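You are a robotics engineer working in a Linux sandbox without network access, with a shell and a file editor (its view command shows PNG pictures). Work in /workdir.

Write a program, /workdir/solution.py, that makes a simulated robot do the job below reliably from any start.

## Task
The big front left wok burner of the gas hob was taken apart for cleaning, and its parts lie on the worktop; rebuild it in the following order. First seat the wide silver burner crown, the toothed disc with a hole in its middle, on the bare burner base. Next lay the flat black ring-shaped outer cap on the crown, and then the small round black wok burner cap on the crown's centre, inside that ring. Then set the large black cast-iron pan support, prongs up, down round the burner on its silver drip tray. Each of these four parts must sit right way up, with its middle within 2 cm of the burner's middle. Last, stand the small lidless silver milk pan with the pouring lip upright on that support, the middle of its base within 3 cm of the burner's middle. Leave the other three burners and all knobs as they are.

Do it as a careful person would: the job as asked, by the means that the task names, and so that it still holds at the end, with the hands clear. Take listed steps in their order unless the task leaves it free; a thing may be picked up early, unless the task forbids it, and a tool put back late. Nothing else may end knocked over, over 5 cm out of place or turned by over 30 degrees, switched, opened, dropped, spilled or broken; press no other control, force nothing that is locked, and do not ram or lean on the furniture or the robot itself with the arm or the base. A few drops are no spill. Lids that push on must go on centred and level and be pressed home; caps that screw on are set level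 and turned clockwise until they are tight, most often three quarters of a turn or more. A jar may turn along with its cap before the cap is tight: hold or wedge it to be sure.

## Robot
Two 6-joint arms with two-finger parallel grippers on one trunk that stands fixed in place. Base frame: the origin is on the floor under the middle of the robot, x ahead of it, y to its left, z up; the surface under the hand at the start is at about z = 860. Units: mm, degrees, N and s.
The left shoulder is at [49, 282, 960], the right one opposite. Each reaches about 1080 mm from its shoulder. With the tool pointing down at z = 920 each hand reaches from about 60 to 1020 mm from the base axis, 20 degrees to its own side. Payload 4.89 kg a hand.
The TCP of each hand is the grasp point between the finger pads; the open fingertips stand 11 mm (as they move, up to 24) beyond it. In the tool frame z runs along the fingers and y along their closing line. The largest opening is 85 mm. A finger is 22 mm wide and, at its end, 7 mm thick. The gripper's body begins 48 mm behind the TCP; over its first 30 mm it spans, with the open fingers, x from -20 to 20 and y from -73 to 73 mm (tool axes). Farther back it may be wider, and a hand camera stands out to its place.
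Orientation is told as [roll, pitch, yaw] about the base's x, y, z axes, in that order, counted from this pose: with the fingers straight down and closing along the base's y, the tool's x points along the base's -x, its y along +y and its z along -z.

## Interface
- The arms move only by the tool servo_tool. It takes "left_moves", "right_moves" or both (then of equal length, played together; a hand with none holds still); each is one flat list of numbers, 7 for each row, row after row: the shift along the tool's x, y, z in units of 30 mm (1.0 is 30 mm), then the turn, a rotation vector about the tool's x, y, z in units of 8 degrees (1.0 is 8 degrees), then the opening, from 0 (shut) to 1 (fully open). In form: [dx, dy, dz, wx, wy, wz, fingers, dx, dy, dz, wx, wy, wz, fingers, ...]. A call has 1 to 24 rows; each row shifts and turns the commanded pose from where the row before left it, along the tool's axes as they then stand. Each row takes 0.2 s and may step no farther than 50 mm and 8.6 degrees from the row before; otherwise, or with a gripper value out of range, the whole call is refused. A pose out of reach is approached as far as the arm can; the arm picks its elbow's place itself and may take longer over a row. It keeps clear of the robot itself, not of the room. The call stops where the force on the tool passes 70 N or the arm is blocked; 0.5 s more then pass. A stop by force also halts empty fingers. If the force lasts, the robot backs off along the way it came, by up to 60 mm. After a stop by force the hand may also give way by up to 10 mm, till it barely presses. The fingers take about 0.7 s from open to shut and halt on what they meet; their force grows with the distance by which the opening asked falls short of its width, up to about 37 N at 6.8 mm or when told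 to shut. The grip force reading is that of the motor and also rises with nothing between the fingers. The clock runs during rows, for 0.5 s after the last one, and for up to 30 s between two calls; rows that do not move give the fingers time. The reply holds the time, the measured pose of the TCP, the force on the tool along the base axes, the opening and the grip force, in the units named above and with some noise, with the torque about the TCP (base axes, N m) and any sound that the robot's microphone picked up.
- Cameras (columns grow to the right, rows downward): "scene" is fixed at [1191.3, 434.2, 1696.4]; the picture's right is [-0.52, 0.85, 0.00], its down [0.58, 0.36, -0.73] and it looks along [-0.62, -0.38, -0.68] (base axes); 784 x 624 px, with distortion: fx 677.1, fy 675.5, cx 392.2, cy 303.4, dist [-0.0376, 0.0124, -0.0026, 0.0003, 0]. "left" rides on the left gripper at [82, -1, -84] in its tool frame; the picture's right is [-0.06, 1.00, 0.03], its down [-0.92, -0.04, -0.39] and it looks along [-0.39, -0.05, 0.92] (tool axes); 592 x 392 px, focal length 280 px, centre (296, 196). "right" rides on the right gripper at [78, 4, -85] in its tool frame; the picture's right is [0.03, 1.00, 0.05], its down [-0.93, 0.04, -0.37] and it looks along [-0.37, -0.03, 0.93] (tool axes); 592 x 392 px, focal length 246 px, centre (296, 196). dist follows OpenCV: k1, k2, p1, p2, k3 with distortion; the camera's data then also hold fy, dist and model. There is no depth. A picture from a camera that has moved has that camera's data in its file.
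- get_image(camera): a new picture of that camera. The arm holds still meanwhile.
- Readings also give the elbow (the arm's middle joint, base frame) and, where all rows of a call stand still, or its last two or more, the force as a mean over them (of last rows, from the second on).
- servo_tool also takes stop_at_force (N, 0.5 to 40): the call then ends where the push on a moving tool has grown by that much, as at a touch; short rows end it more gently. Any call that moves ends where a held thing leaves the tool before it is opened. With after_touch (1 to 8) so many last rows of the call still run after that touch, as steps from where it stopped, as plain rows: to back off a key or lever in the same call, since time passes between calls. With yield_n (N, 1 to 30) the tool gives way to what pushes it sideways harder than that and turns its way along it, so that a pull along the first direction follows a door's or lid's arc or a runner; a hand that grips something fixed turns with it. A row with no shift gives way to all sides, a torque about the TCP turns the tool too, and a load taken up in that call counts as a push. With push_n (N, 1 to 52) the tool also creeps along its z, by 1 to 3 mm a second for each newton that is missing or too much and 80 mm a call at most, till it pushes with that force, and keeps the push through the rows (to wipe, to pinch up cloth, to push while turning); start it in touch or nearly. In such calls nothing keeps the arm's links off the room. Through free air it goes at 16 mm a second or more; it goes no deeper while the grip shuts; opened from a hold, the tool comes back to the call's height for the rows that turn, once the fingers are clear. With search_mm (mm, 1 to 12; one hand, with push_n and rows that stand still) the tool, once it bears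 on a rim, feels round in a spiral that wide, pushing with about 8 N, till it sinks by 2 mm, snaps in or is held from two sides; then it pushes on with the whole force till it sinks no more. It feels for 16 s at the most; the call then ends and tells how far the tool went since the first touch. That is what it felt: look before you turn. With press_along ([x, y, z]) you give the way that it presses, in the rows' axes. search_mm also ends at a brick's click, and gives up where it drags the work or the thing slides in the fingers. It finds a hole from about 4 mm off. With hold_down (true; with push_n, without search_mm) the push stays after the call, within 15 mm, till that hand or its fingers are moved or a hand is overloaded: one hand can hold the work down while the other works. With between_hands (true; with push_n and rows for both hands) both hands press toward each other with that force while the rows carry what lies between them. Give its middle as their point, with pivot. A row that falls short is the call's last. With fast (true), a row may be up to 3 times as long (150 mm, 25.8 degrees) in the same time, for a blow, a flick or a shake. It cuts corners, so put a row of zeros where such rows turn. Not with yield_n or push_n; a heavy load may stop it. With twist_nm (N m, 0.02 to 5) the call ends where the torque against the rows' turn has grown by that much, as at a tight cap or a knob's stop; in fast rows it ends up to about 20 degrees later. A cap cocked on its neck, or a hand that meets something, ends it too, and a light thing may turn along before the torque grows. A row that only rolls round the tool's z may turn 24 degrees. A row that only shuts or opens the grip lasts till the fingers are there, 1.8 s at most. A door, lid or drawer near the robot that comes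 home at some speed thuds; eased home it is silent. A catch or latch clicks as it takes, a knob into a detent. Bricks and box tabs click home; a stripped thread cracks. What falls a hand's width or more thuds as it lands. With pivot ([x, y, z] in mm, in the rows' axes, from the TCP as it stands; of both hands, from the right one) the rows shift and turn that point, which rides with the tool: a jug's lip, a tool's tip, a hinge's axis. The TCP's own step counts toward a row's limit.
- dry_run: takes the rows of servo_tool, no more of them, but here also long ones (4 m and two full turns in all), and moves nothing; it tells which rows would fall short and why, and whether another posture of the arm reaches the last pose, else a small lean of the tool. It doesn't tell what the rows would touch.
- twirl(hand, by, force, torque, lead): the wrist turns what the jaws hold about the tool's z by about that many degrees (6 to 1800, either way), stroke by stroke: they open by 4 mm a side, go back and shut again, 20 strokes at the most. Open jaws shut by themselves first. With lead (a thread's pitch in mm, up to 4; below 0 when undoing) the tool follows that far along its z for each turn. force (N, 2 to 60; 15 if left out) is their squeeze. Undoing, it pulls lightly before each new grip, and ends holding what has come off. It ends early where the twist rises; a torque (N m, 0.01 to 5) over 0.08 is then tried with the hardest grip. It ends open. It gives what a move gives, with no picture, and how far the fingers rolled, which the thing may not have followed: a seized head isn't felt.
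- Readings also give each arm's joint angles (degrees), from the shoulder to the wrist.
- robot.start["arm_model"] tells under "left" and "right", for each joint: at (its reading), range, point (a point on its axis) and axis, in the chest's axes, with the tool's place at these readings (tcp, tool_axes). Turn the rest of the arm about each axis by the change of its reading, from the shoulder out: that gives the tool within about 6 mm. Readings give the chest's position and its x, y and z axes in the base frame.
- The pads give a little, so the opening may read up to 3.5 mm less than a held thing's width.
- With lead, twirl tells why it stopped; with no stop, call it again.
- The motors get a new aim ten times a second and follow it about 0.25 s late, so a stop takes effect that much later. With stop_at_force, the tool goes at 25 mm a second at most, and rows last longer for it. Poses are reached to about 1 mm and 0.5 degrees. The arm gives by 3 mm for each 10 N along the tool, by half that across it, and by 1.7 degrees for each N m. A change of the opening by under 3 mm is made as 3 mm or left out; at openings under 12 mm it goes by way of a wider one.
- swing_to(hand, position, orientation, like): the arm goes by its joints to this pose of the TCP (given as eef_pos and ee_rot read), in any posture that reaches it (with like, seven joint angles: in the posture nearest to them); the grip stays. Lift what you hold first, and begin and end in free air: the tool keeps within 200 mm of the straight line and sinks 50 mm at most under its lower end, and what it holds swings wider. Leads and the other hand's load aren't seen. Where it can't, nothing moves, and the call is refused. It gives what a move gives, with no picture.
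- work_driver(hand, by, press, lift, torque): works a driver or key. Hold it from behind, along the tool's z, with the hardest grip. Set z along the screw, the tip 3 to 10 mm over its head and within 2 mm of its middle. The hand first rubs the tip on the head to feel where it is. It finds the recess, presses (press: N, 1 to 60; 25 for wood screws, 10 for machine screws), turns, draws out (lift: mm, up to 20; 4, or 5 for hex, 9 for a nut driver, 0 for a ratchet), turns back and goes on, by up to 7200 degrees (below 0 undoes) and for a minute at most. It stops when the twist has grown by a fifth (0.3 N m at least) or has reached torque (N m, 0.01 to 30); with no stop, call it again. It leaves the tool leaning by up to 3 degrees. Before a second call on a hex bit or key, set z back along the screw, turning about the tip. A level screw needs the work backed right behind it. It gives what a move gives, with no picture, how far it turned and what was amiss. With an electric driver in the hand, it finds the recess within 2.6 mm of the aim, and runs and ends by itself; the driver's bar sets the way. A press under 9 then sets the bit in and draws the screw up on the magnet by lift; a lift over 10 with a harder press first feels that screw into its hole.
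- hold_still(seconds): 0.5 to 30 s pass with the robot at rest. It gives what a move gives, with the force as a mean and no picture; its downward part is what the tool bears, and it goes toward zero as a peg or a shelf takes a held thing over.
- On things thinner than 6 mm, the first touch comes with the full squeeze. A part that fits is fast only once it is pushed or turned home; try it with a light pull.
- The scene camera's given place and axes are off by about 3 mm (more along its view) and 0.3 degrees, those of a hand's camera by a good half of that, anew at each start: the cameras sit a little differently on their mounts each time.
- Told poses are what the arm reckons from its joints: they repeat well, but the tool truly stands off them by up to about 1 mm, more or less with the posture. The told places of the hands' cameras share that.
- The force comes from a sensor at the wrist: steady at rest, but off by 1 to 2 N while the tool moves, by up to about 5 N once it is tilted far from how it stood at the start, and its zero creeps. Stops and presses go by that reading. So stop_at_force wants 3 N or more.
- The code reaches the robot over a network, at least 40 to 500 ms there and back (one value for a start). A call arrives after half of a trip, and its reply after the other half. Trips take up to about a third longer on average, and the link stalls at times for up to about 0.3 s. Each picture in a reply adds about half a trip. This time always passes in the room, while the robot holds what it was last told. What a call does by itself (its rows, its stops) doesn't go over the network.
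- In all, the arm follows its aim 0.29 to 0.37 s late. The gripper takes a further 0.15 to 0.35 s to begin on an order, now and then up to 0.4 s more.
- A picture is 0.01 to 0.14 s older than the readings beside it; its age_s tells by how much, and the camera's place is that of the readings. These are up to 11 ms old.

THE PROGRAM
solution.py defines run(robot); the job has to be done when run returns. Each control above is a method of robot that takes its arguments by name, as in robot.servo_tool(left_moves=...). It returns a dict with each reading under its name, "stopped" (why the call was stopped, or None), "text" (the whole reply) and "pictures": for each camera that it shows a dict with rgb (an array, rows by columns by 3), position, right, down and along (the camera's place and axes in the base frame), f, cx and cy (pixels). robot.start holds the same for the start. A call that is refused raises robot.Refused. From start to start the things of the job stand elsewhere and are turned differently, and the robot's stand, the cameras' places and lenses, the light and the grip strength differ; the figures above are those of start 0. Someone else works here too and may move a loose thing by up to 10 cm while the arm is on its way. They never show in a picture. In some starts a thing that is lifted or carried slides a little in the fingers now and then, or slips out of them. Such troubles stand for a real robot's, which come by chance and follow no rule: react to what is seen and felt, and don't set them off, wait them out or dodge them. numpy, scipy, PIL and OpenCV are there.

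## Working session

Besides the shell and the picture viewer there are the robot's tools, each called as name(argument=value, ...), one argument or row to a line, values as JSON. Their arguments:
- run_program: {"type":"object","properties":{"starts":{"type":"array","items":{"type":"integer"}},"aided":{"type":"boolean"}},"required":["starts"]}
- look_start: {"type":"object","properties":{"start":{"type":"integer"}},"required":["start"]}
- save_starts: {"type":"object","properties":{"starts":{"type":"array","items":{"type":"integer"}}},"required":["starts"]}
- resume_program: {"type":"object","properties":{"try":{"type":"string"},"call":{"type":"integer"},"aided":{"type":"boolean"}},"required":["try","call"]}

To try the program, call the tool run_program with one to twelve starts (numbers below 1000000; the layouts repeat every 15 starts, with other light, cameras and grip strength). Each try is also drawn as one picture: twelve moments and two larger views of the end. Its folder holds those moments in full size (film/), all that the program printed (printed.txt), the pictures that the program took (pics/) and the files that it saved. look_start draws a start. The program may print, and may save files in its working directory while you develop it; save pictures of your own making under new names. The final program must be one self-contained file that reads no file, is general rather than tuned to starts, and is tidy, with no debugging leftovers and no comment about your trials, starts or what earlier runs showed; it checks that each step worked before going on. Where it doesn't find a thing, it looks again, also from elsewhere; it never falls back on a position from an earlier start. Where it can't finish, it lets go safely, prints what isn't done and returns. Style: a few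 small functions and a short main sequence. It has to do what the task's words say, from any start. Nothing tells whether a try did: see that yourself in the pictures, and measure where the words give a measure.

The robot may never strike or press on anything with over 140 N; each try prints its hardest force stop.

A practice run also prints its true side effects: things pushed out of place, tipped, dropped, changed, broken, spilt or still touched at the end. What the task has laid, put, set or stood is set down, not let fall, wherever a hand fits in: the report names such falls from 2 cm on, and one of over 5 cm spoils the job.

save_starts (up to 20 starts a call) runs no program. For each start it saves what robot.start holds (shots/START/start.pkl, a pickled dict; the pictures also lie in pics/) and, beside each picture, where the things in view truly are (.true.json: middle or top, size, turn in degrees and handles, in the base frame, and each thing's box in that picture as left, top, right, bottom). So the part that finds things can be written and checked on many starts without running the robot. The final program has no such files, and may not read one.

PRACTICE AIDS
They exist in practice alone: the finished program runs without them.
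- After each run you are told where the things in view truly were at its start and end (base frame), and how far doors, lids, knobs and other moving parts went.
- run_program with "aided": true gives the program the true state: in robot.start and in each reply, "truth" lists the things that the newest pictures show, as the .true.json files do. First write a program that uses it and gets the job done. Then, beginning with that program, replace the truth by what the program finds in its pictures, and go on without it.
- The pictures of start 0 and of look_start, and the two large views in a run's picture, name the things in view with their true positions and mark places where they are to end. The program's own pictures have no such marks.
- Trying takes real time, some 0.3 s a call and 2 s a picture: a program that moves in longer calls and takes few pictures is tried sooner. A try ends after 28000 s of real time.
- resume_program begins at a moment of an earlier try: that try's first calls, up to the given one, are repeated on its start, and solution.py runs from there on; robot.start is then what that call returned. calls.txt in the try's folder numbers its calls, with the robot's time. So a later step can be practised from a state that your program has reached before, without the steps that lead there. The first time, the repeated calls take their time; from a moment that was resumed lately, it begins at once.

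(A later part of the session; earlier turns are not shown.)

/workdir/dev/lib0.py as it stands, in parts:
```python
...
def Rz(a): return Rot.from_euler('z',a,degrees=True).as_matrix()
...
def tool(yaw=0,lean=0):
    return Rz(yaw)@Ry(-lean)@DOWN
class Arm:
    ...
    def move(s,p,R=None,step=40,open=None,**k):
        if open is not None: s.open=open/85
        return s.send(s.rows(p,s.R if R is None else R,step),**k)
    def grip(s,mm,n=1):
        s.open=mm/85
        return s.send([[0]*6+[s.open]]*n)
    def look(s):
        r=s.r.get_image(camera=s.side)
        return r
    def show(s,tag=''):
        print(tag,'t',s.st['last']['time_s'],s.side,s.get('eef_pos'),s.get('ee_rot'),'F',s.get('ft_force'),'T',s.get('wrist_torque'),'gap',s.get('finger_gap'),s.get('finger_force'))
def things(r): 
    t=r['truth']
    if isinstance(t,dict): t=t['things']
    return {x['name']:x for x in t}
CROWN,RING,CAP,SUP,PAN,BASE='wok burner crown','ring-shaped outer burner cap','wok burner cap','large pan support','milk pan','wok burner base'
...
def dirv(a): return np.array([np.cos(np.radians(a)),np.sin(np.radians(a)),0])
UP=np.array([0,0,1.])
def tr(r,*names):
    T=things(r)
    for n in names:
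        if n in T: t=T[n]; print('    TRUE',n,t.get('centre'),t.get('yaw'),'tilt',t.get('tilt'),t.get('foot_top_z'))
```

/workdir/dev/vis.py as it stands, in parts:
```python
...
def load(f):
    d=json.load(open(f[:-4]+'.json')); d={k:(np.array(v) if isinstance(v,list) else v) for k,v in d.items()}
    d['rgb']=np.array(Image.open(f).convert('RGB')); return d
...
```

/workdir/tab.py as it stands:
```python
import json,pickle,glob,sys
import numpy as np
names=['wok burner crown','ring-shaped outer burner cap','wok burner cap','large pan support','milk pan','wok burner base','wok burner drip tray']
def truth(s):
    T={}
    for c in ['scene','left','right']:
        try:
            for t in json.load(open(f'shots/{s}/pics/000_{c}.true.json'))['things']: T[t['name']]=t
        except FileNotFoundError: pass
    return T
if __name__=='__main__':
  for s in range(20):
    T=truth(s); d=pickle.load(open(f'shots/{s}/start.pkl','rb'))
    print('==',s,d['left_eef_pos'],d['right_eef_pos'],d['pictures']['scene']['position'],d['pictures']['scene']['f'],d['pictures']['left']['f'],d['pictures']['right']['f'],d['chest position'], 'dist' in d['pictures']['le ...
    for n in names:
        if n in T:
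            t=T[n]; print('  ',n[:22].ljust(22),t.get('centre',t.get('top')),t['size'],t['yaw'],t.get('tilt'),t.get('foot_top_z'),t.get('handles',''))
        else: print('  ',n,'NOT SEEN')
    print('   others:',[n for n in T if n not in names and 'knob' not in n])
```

View /workdir/pics/m.png

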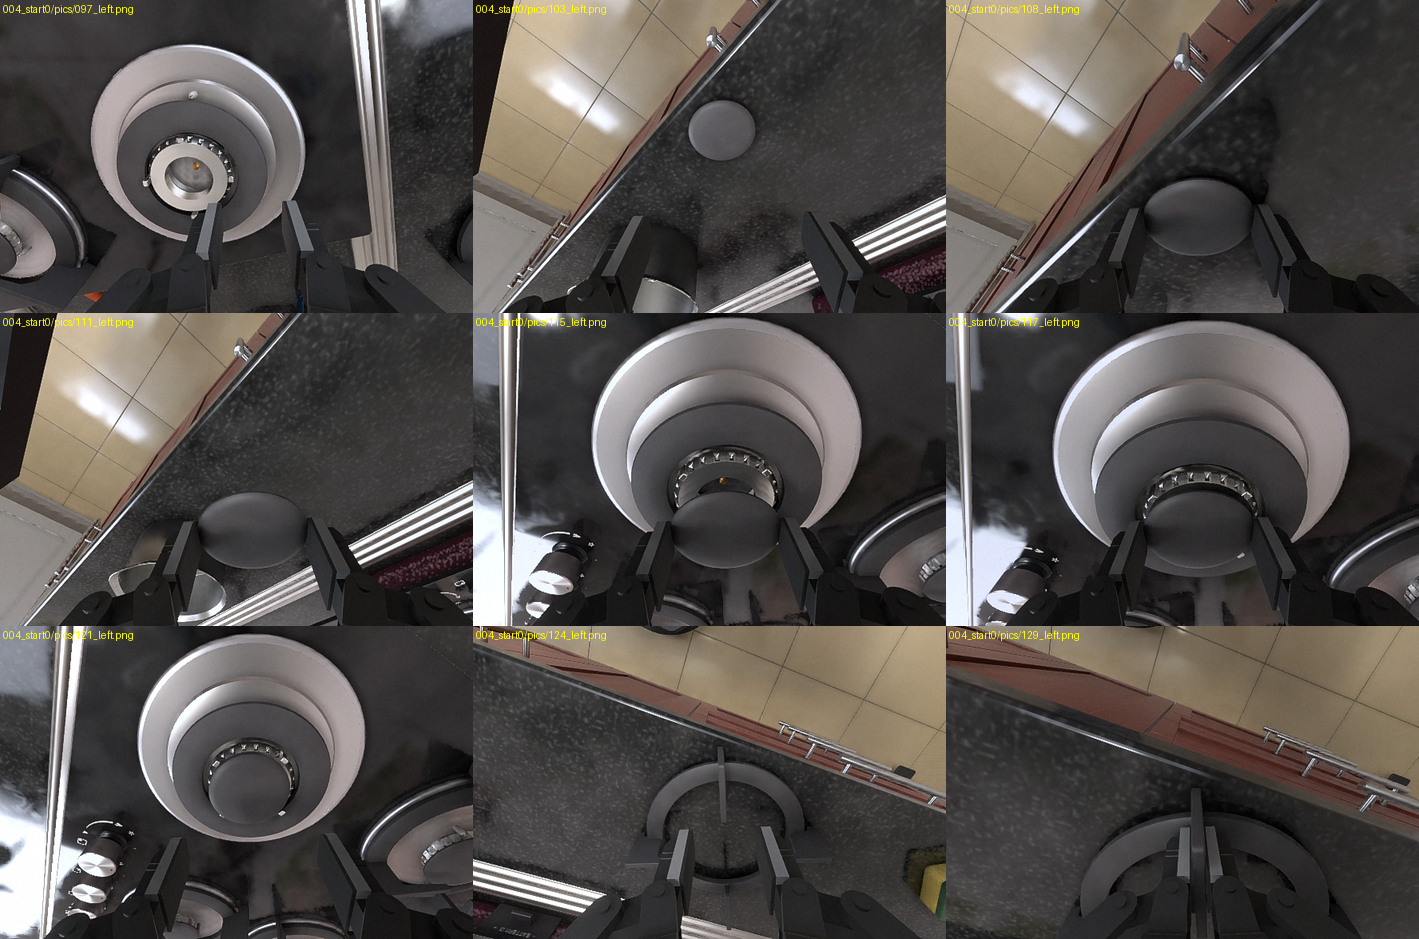

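```bash
cd /workdir; cat > dev/e4.py <<'E'
def tip(g): return np.interp(g,[0,12,24,35,45,60,70,85],[24,24.2,23.8,22.9,21.7,18.8,16.2,10.7])
def run(robot):
    st={'last':robot.start}
    L=Arm(robot,'left',st); Rr=Arm(robot,'right',st)
    T=things(robot.start)
    z0=T[CROWN]['foot_top_z'][0]
    def hold(a,n,tag='hold'):
        r=robot.hold_still(seconds=0.6); st['last']=r; a.show(tag); tr(r,n); return r
    def test(a,n,rg,h,op,gap,azs,want):
        print('=====',n)
        for k in range(2):
            t=things(st['last'])[n]; C=np.array(t['centre']); C[2]=z0; y=t['yaw']
            if n==PAN: C+=-dirv(y)*76+dirv(y+90)*2
            az=want if azs is None else min([(y+x-want+180)%360-180+want for x in azs],key=lambda v:abs(v-want))
            yaw=(az+90+90)%180-90; R=tool(yaw); G=C+dirv(az)*rg+UP*(h+tip(gap))
            a.move(G+UP*(110 if k==0 else 50),R,open=op); tr(st['last'],n)
        r0=hold(a,n,'zero')
        a.move(G,R,step=5,stop_at_force=6); a.show('at'); 
        a.grip(0); a.show('shut'); tr(st['last'],n)
        a.move(G+UP*15,R,step=5); r1=hold(a,n)
        dF=np.array(r1[a.side+'_ft_force'])-r0[a.side+'_ft_force']; dT=np.array(r1[a.side+'_wrist_torque'])-r0[a.side+'_wrist_torque']
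        com=G[:2]+np.array([dT[1],-dT[0]])*1000/-dF[2]-C[:2]
        print('W',dF.round(2),'COM',(Rz(-y)[:2,:2]@com).round(1))
        a.move(G+UP*115,R,step=20); hold(a,n)
        s=np.array([0,60 if a is L else -20,0])+np.array([150,0,0])
        a.move(G+UP*115+s,R,step=30); hold(a,n)
        a.move(G+UP*115,R,step=30); hold(a,n)
        a.move(G+UP*15,R,step=20); a.move(G-UP*5,R,step=3,stop_at_force=8); a.grip(op); a.move(G+UP*130,R); tr(st['last'],n)
    Rr.move([450,-450,1200],tool()); Rr.look(); L.move([550,300,1200],tool()); L.look(); L.grip(80)
    test(L,CROWN,35.5,6,60,40,None,150)
    test(L,SUP,77.5,30,80,57,[45,135,225,315],170)
    L.move([500,450,1150],tool())
    test(Rr,PAN,63,44,36,5,[30,-30],-120)
E
cat dev/lib0.py dev/e4.py > solution.py
```

```text
(no output)
```

run_program(
  starts=[0,1,2],
  aided=true,
)

```text
start 0: the program ran to its end; ended at 96 s after 57 calls; force stops 0; side effects: none; picture: runs/005_start0/film.png
truly, at the start (base frame, mm): wok burner crown middle [454.0, 104.0, 874.0], turned 91.0 degrees; wok burner base top [876.0, 67.0, 930.0], turned -96.0 degrees; ring-shaped outer burner cap middle [581.0, -158.0, 862.0], turned 73.0 degrees; wok burner head top [454.0, 104.0, 880.0], turned 91.0 degrees; wok burner cap middle [418.0, -177.0, 864.0], turned 114.0 degrees; large pan support middle [540.0, 337.0, 888.0], turned -118.0 degrees; wok burner drip tray top [876.0, 67.0, 918.0], turned -96.0 degrees; milk pan middle [462.0, -460.0, 909.0], turned -84.0 degrees; wok burner top [540.0, 337.0, 915.0], turned -117.0 degrees; battery middle [794.0, 347.0, 891.0], turned -68.0 degrees; back right burner knob middle [756.0, -206.0, 939.0], turned to 0.0 degrees (shut 0.0, open 180.0); back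 left burner knob middle [763.0, -146.0, 939.0], turned to 0.0 degrees (shut 0.0, open 180.0); battery drawer middle [791.0, 88.0, 876.0], slid to 0.0 (shut 0.0, open 82.0); small burner knob middle [750.0, -267.0, 939.0], turned to 0.0 degrees (shut 0.0, open 180.0); back right burner knob top middle [756.0, -206.0, 926.0], slid to -0.0 (shut 0.0, open 3.0); back left burner knob top middle [763.0, -146.0, 926.0], slid to -0.0 (shut 0.0, open 3.0)
truly, at the end (base frame, mm): wok burner crown middle [456.0, 36.0, 874.0], turned 92.0 degrees; wok burner base top [876.0, 67.0, 930.0], turned -96.0 degrees; ring-shaped outer burner cap middle [581.0, -158.0, 862.0], turned 73.0 degrees; wok burner head top [456.0, 36.0, 880.0], turned 92.0 degrees; wok burner cap middle [418.0, -177.0, 864.0], turned 114.0 degrees; large pan support middle [540.0, 337.0, 888.0], turned -118.0 degrees; wok burner drip tray top [876.0, 67.0, 918.0], turned -96.0 degrees; milk pan middle [465.0, -457.0, 909.0], turned -81.0 degrees; wok burner top [540.0, 337.0, 915.0], turned -117.0 degrees; sponge middle [534.0, 657.0, 876.0]; small burner knob middle [750.0, -267.0, 939.0], turned to 0.0 degrees (shut 0.0, open 180.0); small burner knob top middle [750.0, -267.0, 926.0], slid to -0.0 (shut 0.0, open 3.0); battery middle [794.0, 347.0, 891.0], turned -68.0 degrees; back right burner knob middle [756.0, -206.0, 939.0], turned to 0.0 degrees (shut 0.0, open 180.0); back right burner knob top middle [756.0, -206.0, 926.0], slid to -0.0 (shut 0.0, open 3.0); turner middle [684.0, 728.0, 870.0], turned 80.0 degrees
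truly, parts that move: back right burner knob turns from 0 (shut) to 180 (open) degrees: 0 at the start, 0 to 0 on the way, 0 at the end; back left burner knob turns from 0 (shut) to 180 (open) degrees: 0 at the start, 0 to 0 on the way, 0 at the end; battery drawer slides from 0 (shut) to 82 (open) mm: 0 at the start, 0 to 0 on the way, 0 at the end; small burner knob turns from 0 (shut) to 180 (open) degrees: 0 at the start, 0 to 0 on the way, 0 at the end; back right burner knob top slides from 0 (shut) to 3 (open) mm: -0 at the start, -0 to -0 on the way, -0 at the end; back left burner knob top slides from 0 (shut) to 3 (open) mm: -0 at the start, -0 to -0 on the way, -0 at the end; wok burner knob turns from 0 (shut) to 180 (open) degrees: 0 at the start, 0 to 0 on the way, 0 at the end; wok burner knob top slides from 0 (shut) to 3 (open) mm: -0 at the start, -0 to -0 on the way, -0 at the end
0.2 -5.9] COM [ -4.7 -11.6]
hold t 52.3 left [465.4, 314.4, 1024.1] [0.2, 0.1, -73.0] F [0.1, -0.2, -5.1] T [-0.11, 0.45, 0.01] gap 57.5 35.9
    TRUE large pan support [539.0, 338.0, 1004.0] -118.0 tilt 1 [974.0, 1033.0]
hold t 55.4 left [616.0, 373.5, 1023.3] [-0.2, -0.3, -73.1] F [-0.3, -0.4, -5.5] T [-0.08, 0.4, -0.01] gap 57.5 36.5
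    TRUE large pan support [690.0, 396.0, 1003.0] -118.0 tilt 0 [974.0, 1031.0]
hold t 58.8 left [465.9, 315.2, 1024.2] [0.1, 0.2, -73.1] F [0.1, 0.1, -5.6] T [-0.14, 0.46, 0.01] gap 57.5 36.3
    TRUE large pan support [540.0, 338.0, 1004.0] -118.0 tilt 1 [975.0, 1033.0]
STOP stopped in row 7 (left hand): the force on the tool changed by as much as was asked; the commanded pose now lies on the row's line, as far along as the tool got
    TRUE large pan support [540.0, 337.0, 888.0] -118.0 tilt 0 [860.0, 915.0]
===== milk pan
    TRUE milk pan [462.0, -460.0, 909.0] -84.0 tilt 0 [860.0, 958.0]
    TRUE milk pan [462.0, -460.0, 909.0] -84.0 tilt 0 [860.0, 958.0]
zero t 72.7 right [430.2, -441.9, 977.7] [0.0, -0.3, -24.0] F [0.1, -0.4, 0.5] T [0.06, 0.03, 0.01] gap 36.4 0.0
    TRUE milk pan [462.0, -460.0, 909.0] -84.0 tilt 0 [860.0, 958.0]
at t 75.4 right [430.2, -442.7, 927.8] [-0.4, 0.1, -24.0] F [0.1, -0.3, -0.1] T [0.05, 0.02, 0.0] gap 36.4 0.0
shut t 77.0 right [430.2, -442.6, 928.3] [0.8, 0.1, -24.1] F [1.5, 0.3, 1.7] T [0.51, -0.23, -0.07] gap 6.8 36.6
    TRUE milk pan [463.0, -458.0, 910.0] -81.0 tilt 0 [860.0, 960.0]
hold t 79.5 right [430.4, -440.9, 942.6] [-1.0, 0.1, -24.1] F [0.6, 0.4, -2.1] T [0.23, 0.04, -0.04] gap 6.1 35.9
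    TRUE milk pan [462.0, -459.0, 925.0] -81.0 tilt 7 [855.0, 994.0]
W [ 0.5  0.8 -2.6] COM [120.  -34.5]
hold t 82.7 right [429.8, -442.7, 1042.8] [-0.2, 0.1, -24.0] F [0.9, -0.3, -4.6] T [-0.04, 0.24, -0.02] gap 6.1 35.4
    TRUE milk pan [462.0, -460.0, 1025.0] -80.0 tilt 8 [954.0, 1095.0]
hold t 85.8 right [580.2, -460.7, 1042.5] [0.3, -0.1, -24.0] F [0.0, 0.0, -3.8] T [-0.09, 0.11, -0.02] gap 6.1 35.3
    TRUE milk pan [613.0, -478.0, 1025.0] -80.0 tilt 7 [956.0, 1094.0]
hold t 88.9 right [430.5, -442.9, 1043.3] [-0.2, 0.0, -23.9] F [1.1, 0.3, -3.7] T [-0.12, 0.26, 0.0] gap 6.1 35.7
    TRUE milk pan [463.0, -460.0, 1025.0] -80.0 tilt 8 [955.0, 1096.0]
STOP stopped in row 7 (right hand): the force on the tool changed by as much as was asked; the commanded pose now lies on the row's line, as far along as the tool got
    TRUE milk pan [465.0, -457.0, 909.0] -81.0 tilt 0 [860.0, 958.0]

start 1: the program ran to its end; ended at 92 s after 57 calls; force stops 0; side effects: none; picture: runs/005_start1/film.png
truly, at the start (base frame, mm): wok burner crown middle [517.0, 194.0, 877.0], turned -91.0 degrees; wok burner base top [877.0, 282.0, 933.0], turned -84.0 degrees; ring-shaped outer burner cap middle [492.0, -33.0, 865.0], turned 78.0 degrees; wok burner head top [517.0, 194.0, 882.0], turned -91.0 degrees; wok burner cap middle [522.0, -175.0, 867.0], turned -102.0 degrees; large pan support middle [482.0, 418.0, 890.0], turned -152.0 degrees; wok burner drip tray top [877.0, 282.0, 921.0], turned -84.0 degrees; milk pan middle [667.0, -387.0, 912.0], turned -79.0 degrees; wok burner top [482.0, 418.0, 918.0], turned -151.0 degrees; back right burner knob middle [816.0, -10.0, 941.0], turned to 0.0 degrees (shut 0.0, open 180.0); small burner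 knob middle [822.0, -70.0, 941.0], turned to 0.0 degrees (shut 0.0, open 180.0); back left burner knob middle [810.0, 51.0, 941.0], turned to 0.0 degrees (shut 0.0, open 180.0); back right burner knob top middle [816.0, -10.0, 929.0], slid to -0.0 (shut 0.0, open 3.0); small burner knob top middle [822.0, -70.0, 929.0], slid to -0.0 (shut 0.0, open 3.0); back left burner knob top middle [810.0, 51.0, 929.0], slid to -0.0 (shut 0.0, open 3.0); battery middle [771.0, 457.0, 893.0], turned -99.0 degrees
truly, at the end (base frame, mm): wok burner crown middle [514.0, 195.0, 877.0], turned -95.0 degrees; wok burner base top [877.0, 282.0, 933.0], turned -84.0 degrees; ring-shaped outer burner cap middle [492.0, -33.0, 865.0], turned 78.0 degrees; wok burner head top [514.0, 195.0, 882.0], turned -95.0 degrees; wok burner cap middle [522.0, -175.0, 867.0], turned -102.0 degrees; large pan support middle [482.0, 417.0, 890.0], turned -152.0 degrees; wok burner drip tray top [877.0, 282.0, 921.0], turned -84.0 degrees; milk pan middle [671.0, -383.0, 912.0], turned -75.0 degrees; wok burner top [482.0, 417.0, 918.0], turned -151.0 degrees; measuring jug middle [575.0, -631.0, 935.0], turned -126.0 degrees; small burner knob middle [822.0, -70.0, 941.0], turned to 0.0 degrees (shut 0.0, open 180.0); battery middle [771.0, 457.0, 893.0], turned -99.0 degrees; small burner knob top middle [822.0, -70.0, 929.0], slid to -0.0 (shut 0.0, open 3.0); trivet middle [968.0, -504.0, 871.0], turned -121.0 degrees; battery middle [801.0, 531.0, 893.0], turned -92.0 degrees; back right burner knob middle [816.0, -10.0, 941.0], turned to 0.0 degrees (shut 0.0, open 180.0)
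truly, parts that move: back right burner knob turns from 0 (shut) to 180 (open) degrees: 0 at the start, 0 to 0 on the way, 0 at the end; small burner knob turns from 0 (shut) to 180 (open) degrees: 0 at the start, 0 to 0 on the way, 0 at the end; back left burner knob turns from 0 (shut) to 180 (open) degrees: 0 at the start, 0 to 0 on the way, 0 at the end; back right burner knob top slides from 0 (shut) to 3 (open) mm: -0 at the start, -0 to -0 on the way, -0 at the end; small burner knob top slides from 0 (shut) to 3 (open) mm: -0 at the start, -0 to -0 on the way, -0 at the end; back left burner knob top slides from 0 (shut) to 3 (open) mm: -0 at the start, -0 to -0 on the way, -0 at the end; battery drawer slides from 0 (shut) to 82 (open) mm: 0 at the start, 0 to 0 on the way, 0 at the end; wok burner knob turns from 0 (shut) to 180 (open) degrees: 0 at the start, 0 to 0 on the way, 0 at the end
[ 0.1  0.6 -6.7] COM [ -3.6 -15.3]
hold t 48.5 left [408.1, 440.8, 1028.0] [0.0, -0.1, 72.6] F [0.0, 0.5, -6.8] T [0.07, 0.45, 0.0] gap 57.6 90.3
    TRUE large pan support [482.0, 417.0, 1007.0] -152.0 tilt 0 [979.0, 1035.0]
hold t 51.5 left [558.3, 500.9, 1027.1] [-0.1, 0.1, 73.2] F [0.3, 0.2, -6.2] T [0.11, 0.49, 0.01] gap 57.6 90.5
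    TRUE large pan support [632.0, 478.0, 1006.0] -151.0 tilt 0 [978.0, 1035.0]
hold t 54.6 left [407.9, 440.7, 1027.4] [0.0, 0.0, 73.2] F [0.1, 0.3, -7.0] T [0.09, 0.45, 0.01] gap 57.6 90.9
    TRUE large pan support [482.0, 418.0, 1007.0] -151.0 tilt 0 [978.0, 1035.0]
STOP stopped in row 7 (left hand): the force on the tool changed by as much as was asked; the commanded pose now lies on the row's line, as far along as the tool got
    TRUE large pan support [482.0, 417.0, 890.0] -152.0 tilt 0 [863.0, 918.0]
===== milk pan
    TRUE milk pan [667.0, -387.0, 912.0] -79.0 tilt 0 [863.0, 961.0]
    TRUE milk pan [667.0, -387.0, 912.0] -79.0 tilt 0 [863.0, 961.0]
zero t 68.5 right [633.5, -372.2, 981.8] [-0.1, -0.1, -19.0] F [-0.3, -0.3, 0.1] T [0.06, -0.03, 0.01] gap 36.4 0.2
    TRUE milk pan [667.0, -387.0, 912.0] -79.0 tilt 0 [863.0, 961.0]
at t 71.4 right [634.2, -371.0, 931.0] [0.1, 0.3, -19.0] F [-0.4, -0.1, 0.1] T [0.02, -0.06, 0.01] gap 36.4 0.1
shut t 73.1 right [634.2, -371.3, 931.9] [1.4, 0.2, -19.1] F [0.5, 0.7, 2.7] T [0.59, -0.25, -0.04] gap 6.5 92.7
    TRUE milk pan [668.0, -384.0, 913.0] -76.0 tilt 1 [862.0, 964.0]
hold t 75.6 right [633.6, -370.8, 945.2] [-0.4, -0.1, -19.1] F [0.2, 0.2, 0.9] T [0.4, -0.06, -0.04] gap 6.0 92.3
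    TRUE milk pan [667.0, -385.0, 927.0] -76.0 tilt 7 [858.0, 995.0]
W [0.5 0.5 0.8] COM [-355.5   86.4]
hold t 78.6 right [635.0, -370.2, 1045.8] [-0.9, 0.2, -19.0] F [-0.3, -0.3, -4.3] T [-0.05, 0.06, 0.0] gap 6.0 91.9
    TRUE milk pan [668.0, -385.0, 1027.0] -76.0 tilt 8 [956.0, 1098.0]
hold t 81.7 right [783.5, -391.3, 1046.3] [-0.1, -0.2, -19.0] F [0.0, -0.3, -3.8] T [-0.06, 0.1, 0.01] gap 6.0 91.9
    TRUE milk pan [817.0, -406.0, 1028.0] -76.0 tilt 7 [959.0, 1097.0]
hold t 84.7 right [634.0, -372.0, 1046.2] [0.0, 0.2, -19.0] F [0.3, -0.4, -3.4] T [-0.03, 0.13, 0.01] gap 5.6 91.7
    TRUE milk pan [668.0, -386.0, 1022.0] -75.0 tilt 9 [953.0, 1092.0]
STOP stopped in row 6 (right hand): the force on the tool changed by as much as was asked; the commanded pose now lies on the row's line, as far along as the tool got
    TRUE milk pan [671.0, -383.0, 912.0] -75.0 tilt 0 [863.0, 961.0]

start 2: the program ran to its end; ended at 103 s after 57 calls; force stops 0; side effects: milk pan was dropped, not set down; picture: runs/005_start2/film.png
truly, at the start (base frame, mm): wok burner crown middle [623.0, 165.0, 867.0], turned 161.0 degrees; wok burner base top [881.0, 134.0, 923.0], turned -90.0 degrees; ring-shaped outer burner cap middle [522.0, -94.0, 855.0], turned 91.0 degrees; wok burner head top [623.0, 165.0, 872.0], turned 161.0 degrees; wok burner cap middle [641.0, -218.0, 857.0], turned -85.0 degrees; large pan support middle [494.0, 380.0, 880.0], turned -178.0 degrees; wok burner drip tray top [881.0, 134.0, 911.0], turned -90.0 degrees; milk pan middle [601.0, -557.0, 902.0], turned -98.0 degrees; wok burner top [494.0, 380.0, 908.0], turned -177.0 degrees; back right burner knob middle [793.0, -151.0, 932.0], turned to 0.0 degrees (shut 0.0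, open 180.0); back left burner knob middle [792.0, -90.0, 932.0], turned to 0.0 degrees (shut 0.0, open 180.0); back right burner knob top middle [793.0, -151.0, 919.0], slid to -0.0 (shut 0.0, open 3.0); small burner knob middle [793.0, -212.0, 932.0], turned to 0.0 degrees (shut 0.0, open 180.0); back left burner knob top middle [792.0, -90.0, 919.0], slid to -0.0 (shut 0.0, open 3.0); small burner knob top middle [793.0, -212.0, 919.0], slid to -0.0 (shut 0.0, open 3.0); wok burner knob middle [792.0, -29.0, 932.0], turned to 0.0 degrees (shut 0.0, open 180.0)
truly, at the end (base frame, mm): wok burner crown middle [560.0, 193.0, 867.0], turned 145.0 degrees; wok burner base top [881.0, 134.0, 923.0], turned -90.0 degrees; ring-shaped outer burner cap middle [522.0, -94.0, 855.0], turned 91.0 degrees; wok burner head top [560.0, 193.0, 872.0], turned 145.0 degrees; wok burner cap middle [641.0, -218.0, 857.0], turned -85.0 degrees; large pan support middle [494.0, 380.0, 880.0], turned -178.0 degrees; wok burner drip tray top [881.0, 134.0, 911.0], turned -90.0 degrees; milk pan middle [557.0, -616.0, 902.0], turned -94.0 degrees; wok burner top [494.0, 380.0, 908.0], turned -177.0 degrees; measuring jug middle [471.0, -805.0, 925.0], turned -128.0 degrees; trivet middle [846.0, -633.0, 862.0], turned -112.0 degrees; sponge middle [505.0, 670.0, 869.0]; battery middle [799.0, 410.0, 883.0], turned -40.0 degrees; small burner knob middle [793.0, -212.0, 932.0], turned to 0.0 degrees (shut 0.0, open 180.0); small burner knob top middle [793.0, -212.0, 919.0], slid to -0.0 (shut 0.0, open 3.0); turner middle [618.0, 769.0, 862.0], turned 86.0 degrees
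truly, parts that move: back right burner knob turns from 0 (shut) to 180 (open) degrees: 0 at the start, 0 to 0 on the way, 0 at the end; back left burner knob turns from 0 (shut) to 180 (open) degrees: 0 at the start, 0 to 0 on the way, 0 at the end; back right burner knob top slides from 0 (shut) to 3 (open) mm: -0 at the start, -0 to -0 on the way, -0 at the end; small burner knob turns from 0 (shut) to 180 (open) degrees: 0 at the start, 0 to 0 on the way, 0 at the end; back left burner knob top slides from 0 (shut) to 3 (open) mm: -0 at the start, -0 to -0 on the way, -0 at the end; small burner knob top slides from 0 (shut) to 3 (open) mm: -0 at the start, -0 to -0 on the way, -0 at the end; wok burner knob turns from 0 (shut) to 180 (open) degrees: 0 at the start, 0 to 0 on the way, 0 at the end; battery drawer slides from 0 (shut) to 82 (open) mm: 0 at the start, 0 to 0 on the way, 0 at the end
 support [493.0, 380.0, 895.0] -179.0 tilt 0 [866.0, 924.0]
W [-0.8  0.3 -7. ] COM [ 21.8 -17.9]
hold t 56.1 left [437.7, 432.8, 1017.3] [-0.1, 0.1, 46.8] F [-0.1, 0.0, -6.0] T [0.32, 0.32, 0.01] gap 57.5 44.8
    TRUE large pan support [494.0, 380.0, 995.0] -179.0 tilt 0 [967.0, 1023.0]
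hold t 59.8 left [587.5, 493.1, 1017.0] [0.2, 0.1, 47.3] F [-0.1, 0.5, -5.6] T [0.25, 0.32, -0.01] gap 57.5 44.8
    TRUE large pan support [644.0, 441.0, 994.0] -178.0 tilt 0 [966.0, 1022.0]
hold t 63.4 left [436.8, 433.8, 1016.9] [-0.1, 0.1, 46.9] F [-0.4, 0.7, -5.4] T [0.23, 0.27, 0.0] gap 57.5 44.8
    TRUE large pan support [493.0, 381.0, 995.0] -179.0 tilt 0 [967.0, 1023.0]
STOP stopped in row 6 (left hand): the force on the tool changed by as much as was asked; the commanded pose now lies on the row's line, as far along as the tool got
    TRUE large pan support [494.0, 380.0, 880.0] -178.0 tilt 0 [853.0, 908.0]
===== milk pan
    TRUE milk pan [601.0, -557.0, 902.0] -98.0 tilt 0 [853.0, 951.0]
    TRUE milk pan [601.0, -557.0, 902.0] -98.0 tilt 0 [853.0, 951.0]
zero t 78.3 right [574.4, -531.5, 971.8] [0.0, 0.0, -38.2] F [0.1, 0.4, -0.1] T [-0.05, 0.02, 0.0] gap 36.1 0.1
    TRUE milk pan [601.0, -557.0, 902.0] -98.0 tilt 0 [853.0, 951.0]
at t 81.4 right [574.8, -531.4, 921.1] [0.0, 0.0, -38.2] F [-0.1, 0.5, 0.0] T [-0.08, -0.01, 0.01] gap 36.1 0.3
shut t 83.3 right [575.2, -531.8, 921.6] [1.0, -0.1, -38.7] F [2.3, 0.3, 1.4] T [0.35, -0.41, -0.28] gap 6.4 45.8
    TRUE milk pan [603.0, -555.0, 903.0] -96.0 tilt 0 [853.0, 953.0]
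hold t 86.3 right [574.4, -530.9, 934.8] [-0.7, 0.2, -37.5] F [-0.4, -0.1, -0.6] T [0.17, -0.11, 0.03] gap 6.0 44.9
    TRUE milk pan [602.0, -556.0, 916.0] -94.0 tilt 7 [848.0, 984.0]
W [-0.5 -0.5 -0.5] COM [ 526.5 -227.7]
hold t 90.0 right [574.6, -531.9, 1036.4] [-0.3, -0.2, -37.8] F [0.3, 0.4, 0.2] T [-0.05, 0.05, 0.0] gap 0.0 36.9
    TRUE milk pan [557.0, -616.0, 902.0] -94.0 tilt 0 [853.0, 951.0]
STOP stopped in row 1 (right hand): the held thing left the tool; the commanded pose is now the measured one
hold t 92.3 right [582.2, -532.5, 1035.7] [-0.3, -0.2, -37.8] F [-0.2, 0.7, -0.5] T [-0.1, -0.02, 0.0] gap 0.0 37.1
    TRUE milk pan [557.0, -616.0, 902.0] -94.0 tilt 0 [853.0, 951.0]
hold t 95.0 right [574.9, -531.5, 1036.3] [-0.2, 0.3, -37.8] F [-0.2, 0.2, -0.4] T [-0.02, -0.03, 0.0] gap 0.0 37.1
    TRUE milk pan [557.0, -616.0, 902.0] -94.0 tilt 0 [853.0, 951.0]
    TRUE milk pan [557.0, -616.0, 902.0] -94.0 tilt 0 [853.0, 951.0]
```

```bash
cd /workdir; for s in 0 1 2; do sed -n 1,22p runs/005_start$s/printed.txt | cut -c1-135 | sed 's/wok burner crown//; s/T \[[^]]*\]//'; done
```

```text
===== 
    TRUE  [454.0, 104.0, 874.0] 91.0 tilt 0 [860.0, 888.0]
    TRUE  [455.0, 52.0, 874.0] 92.0 tilt 0 [860.0, 888.0]
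zero t 10.2 left [423.4, 122.1, 939.3] [-0.1, 0.1, 59.6] F [0.1, -0.2, 1.1]  gap 60.5 0.0
    TRUE  [456.0, 36.0, 874.0] 92.0 tilt 0 [860.0, 888.0]
at t 13.1 left [423.3, 121.6, 888.2] [0.0, 0.1, 60.1] F [0.3, -0.4, 1.0]  gap 60.5 0.0
shut t 15.1 left [423.3, 121.5, 888.3] [0.0, 0.1, 60.1] F [0.3, -0.5, 1.1]  gap 0.0 29.9
    TRUE  [456.0, 36.0, 874.0] 92.0 tilt 0 [860.0, 888.0]
hold t 17.8 left [423.2, 121.9, 903.6] [0.0, 0.1, 60.1] F [0.8, 0.5, 0.5]  gap 0.0 30.2
    TRUE  [456.0, 36.0, 874.0] 92.0 tilt 0 [860.0, 888.0]
W [ 0.7  0.7 -0.6] COM [ 165.6 -122.2]
hold t 20.7 left [423.4, 121.3, 1003.0] [0.3, -0.2, 60.1] F [0.3, 0.0, 0.7]  gap 0.0 29.4
    TRUE  [456.0, 36.0, 874.0] 92.0 tilt 0 [860.0, 888.0]
hold t 23.9 left [573.5, 181.2, 1003.5] [-0.2, -0.2, 60.0] F [0.6, -0.3, 0.3]  gap 0.0 30.2
    TRUE  [456.0, 36.0, 874.0] 92.0 tilt 0 [860.0, 888.0]
hold t 27.0 left [422.7, 122.7, 1003.5] [-0.1, 0.2, 60.0] F [0.2, 0.5, 1.2]  gap 0.0 29.5
    TRUE  [456.0, 36.0, 874.0] 92.0 tilt 0 [860.0, 888.0]
    TRUE  [456.0, 36.0, 874.0] 92.0 tilt 0 [860.0, 888.0]
===== large pan support
    TRUE large pan support [540.0, 337.0, 888.0] -118.0 tilt 0 [860.0, 915.0]
    TRUE large pan support [540.0, 337.0, 888.0] -118.0 tilt 0 [860.0, 915.0]
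zero t 41.0 left [465.9, 314.0, 959.9] [-0.1, 0.4, -73.2] F [0.2, -0.3, 0.3]  gap 79.9 0.0
===== 
    TRUE  [517.0, 194.0, 877.0] -91.0 tilt 0 [863.0, 891.0]
    TRUE  [517.0, 194.0, 877.0] -91.0 tilt 0 [863.0, 891.0]
zero t 10.1 left [486.1, 211.5, 942.1] [-0.1, -0.2, 59.7] F [0.0, 0.2, 0.2]  gap 60.4 0.0
    TRUE  [517.0, 194.0, 877.0] -91.0 tilt 0 [863.0, 891.0]
at t 12.9 left [486.5, 211.8, 891.0] [0.0, -0.2, 60.1] F [0.2, 0.5, -0.2]  gap 60.4 0.1
shut t 14.7 left [486.6, 211.7, 891.4] [0.1, 0.1, 60.1] F [-0.7, 0.4, 1.3]  gap 37.2 93.9
    TRUE  [516.0, 195.0, 877.0] -91.0 tilt 0 [863.0, 891.0]
hold t 17.1 left [486.2, 211.4, 906.1] [0.1, 0.1, 60.1] F [-0.4, 0.3, -1.4]  gap 37.2 93.7
    TRUE  [516.0, 195.0, 892.0] -91.0 tilt 0 [877.0, 906.0]
W [-0.4  0.1 -1.6] COM [ -4.4 -49.6]
hold t 20.2 left [485.9, 211.7, 1006.1] [0.1, 0.1, 60.1] F [0.2, 0.2, -1.8]  gap 37.6 93.4
    TRUE  [516.0, 195.0, 991.0] -91.0 tilt 1 [975.0, 1006.0]
hold t 23.2 left [636.3, 271.4, 1007.3] [-0.5, -0.2, 59.7] F [0.2, 0.4, -1.3]  gap 37.6 93.3
    TRUE  [666.0, 254.0, 993.0] -91.0 tilt 0 [978.0, 1007.0]
hold t 26.3 left [486.6, 212.1, 1006.2] [0.0, 0.0, 60.1] F [0.3, 0.5, -0.8]  gap 37.6 93.2
    TRUE  [516.0, 195.0, 991.0] -91.0 tilt 1 [976.0, 1006.0]
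STOP stopped in row 7 (left hand): the force on the tool changed by as much as was asked; the commanded pose now lies on the row's line
    TRUE  [514.0, 195.0, 877.0] -95.0 tilt 0 [863.0, 891.0]
===== large pan support
    TRUE large pan support [482.0, 418.0, 890.0] -152.0 tilt 0 [863.0, 918.0]
    TRUE large pan support [482.0, 418.0, 890.0] -152.0 tilt 0 [863.0, 918.0]
===== 
    TRUE  [623.0, 165.0, 867.0] 161.0 tilt 0 [853.0, 881.0]
    TRUE  [575.0, 182.0, 867.0] 161.0 tilt 0 [853.0, 881.0]
zero t 13.0 left [592.0, 183.5, 931.2] [0.0, 0.0, 60.0] F [-0.1, 0.3, 0.9]  gap 60.5 0.0
    TRUE  [540.0, 194.0, 867.0] 161.0 tilt 0 [853.0, 881.0]
STOP stopped in row 9 (left hand): the force on the tool changed by as much as was asked; the commanded pose now lies on the row's line
at t 15.7 left [592.2, 181.8, 895.4] [0.2, 0.0, 59.9] F [0.0, -0.3, 1.8]  gap 60.5 1.3
shut t 17.7 left [592.2, 181.7, 900.6] [0.1, 0.0, 60.1] F [-0.8, -0.6, 12.0]  gap 4.8 42.9
    TRUE  [557.0, 185.0, 867.0] 159.0 tilt 0 [853.0, 881.0]
hold t 20.4 left [592.2, 181.7, 900.6] [0.0, 0.2, 60.2] F [-3.6, -2.4, 23.0]  gap 4.8 42.9
    TRUE  [557.0, 185.0, 867.0] 159.0 tilt 0 [853.0, 881.0]
W [-3.5 -2.7 22.1] COM [50.6  1.5]
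hold t 23.8 left [592.4, 184.3, 986.6] [0.0, -0.1, 60.0] F [-0.4, 0.1, -1.4]  gap 3.7 41.8
    TRUE  [561.0, 194.0, 951.0] 146.0 tilt 2 [935.0, 968.0]
hold t 27.5 left [742.2, 241.6, 996.6] [0.0, -0.1, 60.0] F [-0.6, 0.3, -1.1]  gap 3.7 42.3
    TRUE  [711.0, 252.0, 961.0] 146.0 tilt 3 [944.0, 978.0]
hold t 31.2 left [592.2, 183.1, 996.4] [0.0, -0.1, 60.0] F [-0.2, 0.6, -1.0]  gap 3.7 41.7
    TRUE  [561.0, 193.0, 961.0] 145.0 tilt 3 [944.0, 978.0]
STOP stopped in row 3 (left hand): the force on the tool changed by as much as was asked; the commanded pose now lies on the row's line
    TRUE  [560.0, 193.0, 867.0] 145.0 tilt 0 [853.0, 881.0]
===== large pan support
    TRUE large pan support [494.0, 380.0, 880.0] -178.0 tilt 0 [853.0, 908.0]
```

```bash
cd /workdir
cat > /tmp/k.py <<'E'
import sys,pickle; sys.path.insert(0,'dev'); sys.path.insert(0,'.')
from lib0 import *
from tab import truth
def ik(side,p,R):
    s=1 if side=='left' else -1
    W=p-242*R[:,2]-[60,420*s,960]
    psi=np.arctan2(W[1],W[0])+s*np.arcsin(134/np.hypot(*W[:2]))
    n=np.array([-np.sin(psi),np.cos(psi),0]); a=np.cross(R[:,2],n); a/=np.linalg.norm(a)
    v=W-100*a; v-=n*(v@n)
    return np.degrees(psi),np.linalg.norm(v),np.degrees(np.arctan2(-a@R[:,1],-a@R[:,0]))
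for s in range(3):
    d=pickle.load(open(f'shots/{s}/start.pkl','rb'))
    for side in ['left','right']:
        m=d['arm_model'][side]; P=np.array(m['point']); A=np.array(m['axis'])
        f=lambda v: np.linalg.norm(np.cross(v,A[1]))
        print(side,np.round(ik(side,np.array(m['tcp'])+[0,0,960],np.array(m['tool_axes']).T),1),m['at'][0],m['at'][6],np.round([f(P[4]-P[1]),f(P[3]-P[1]),f(P[4]-P[3]),(P[6]-P[0])@A[1],np.linalg.norm(P[6]-P[5]),np.linalg.norm(m['tcp']-P[6]),(m['tcp']-P[5])@A[6]],1))
for s in range(15):
    T=truth(s); B=np.array(T[BASE]['top'])
    o=[]
    for h in [-110,-120,-130,-140]:
        R=tool(h,-39); p=B+dirv(h)*103+UP*(43+61+20)
        o.append(np.round(ik('right',p,R)[1:]))
    print(s,B,*o)
E
python3 /tmp/k.py
```

```text
left [ -4.3 625.1   4.4] 4.34 4.42 [ 625.   425.   392.  -134.   141.4  142.  -242. ]
right [ 13.4 621.8 -13.4] 13.38 13.36 [621.7 425.  392.  134.  141.4 142.  242. ]
left [ 10.6 504.7 -10.6] -10.57 -10.57 [ 504.7  425.   392.  -133.8  141.4  142.  -242. ]
right [ 27.5 633.3 -27.5] 27.46 27.47 [633.3 425.  392.  133.8 141.4 142.1 242.1]
left [-15.2 599.8  15.2] 15.22 15.22 [ 599.9  425.   392.  -134.   141.4  142.1 -242.1]
right [ 16.4 604.5 -16.4] 16.38 16.35 [604.6 425.  392.  134.  141.5 142.  242.1]
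0 [876.  67. 930.] [ 708. -125.] [ 679. -138.] [ 658. -150.] [ 646. -161.]
1 [877. 282. 933.] [ 802. -141.] [ 781. -152.] [ 769. -163.] [ 766. -173.]
2 [881. 134. 923.] [ 734. -130.] [ 708. -143.] [ 689. -154.] [ 680. -165.]
3 [853. 287. 927.] [ 783. -142.] [ 763. -153.] [ 752. -164.] [ 750. -174.]
4 [855. 219. 931.] [ 751. -137.] [ 729. -149.] [ 715. -160.] [ 710. -171.]
5 [877.  96. 937.] [ 721. -128.] [ 693. -140.] [ 673. -152.] [ 662. -163.]
6 [882. 271. 934.] [ 800. -140.] [ 779. -151.] [ 767. -162.] [ 763. -173.]
7 [867. 243. 926.] [ 771. -138.] [ 750. -150.] [ 736. -161.] [ 732. -172.]
8 [884. 131. 930.] [ 738. -130.] [ 711. -142.] [ 693. -154.] [ 683. -165.]
9 [904. 201. 920.] [ 781. -135.] [ 757. -147.] [ 741. -158.] [ 734. -169.]
10 [909.  54. 935.] [ 736. -124.] [ 706. -136.] [ 684. -148.] [ 670. -160.]
11 [875. 212. 925.] [ 763. -136.] [ 740. -148.] [ 725. -159.] [ 719. -170.]
12 [935. 165. 926.] [ 795. -132.] [ 769. -144.] [ 751. -155.] [ 741. -166.]
13 [909. 206. 920.] [ 787. -135.] [ 764. -147.] [ 748. -158.] [ 741. -169.]
14 [848. 219. 937.] [ 747. -137.] [ 725. -149.] [ 711. -160.] [ 706. -171.]
```

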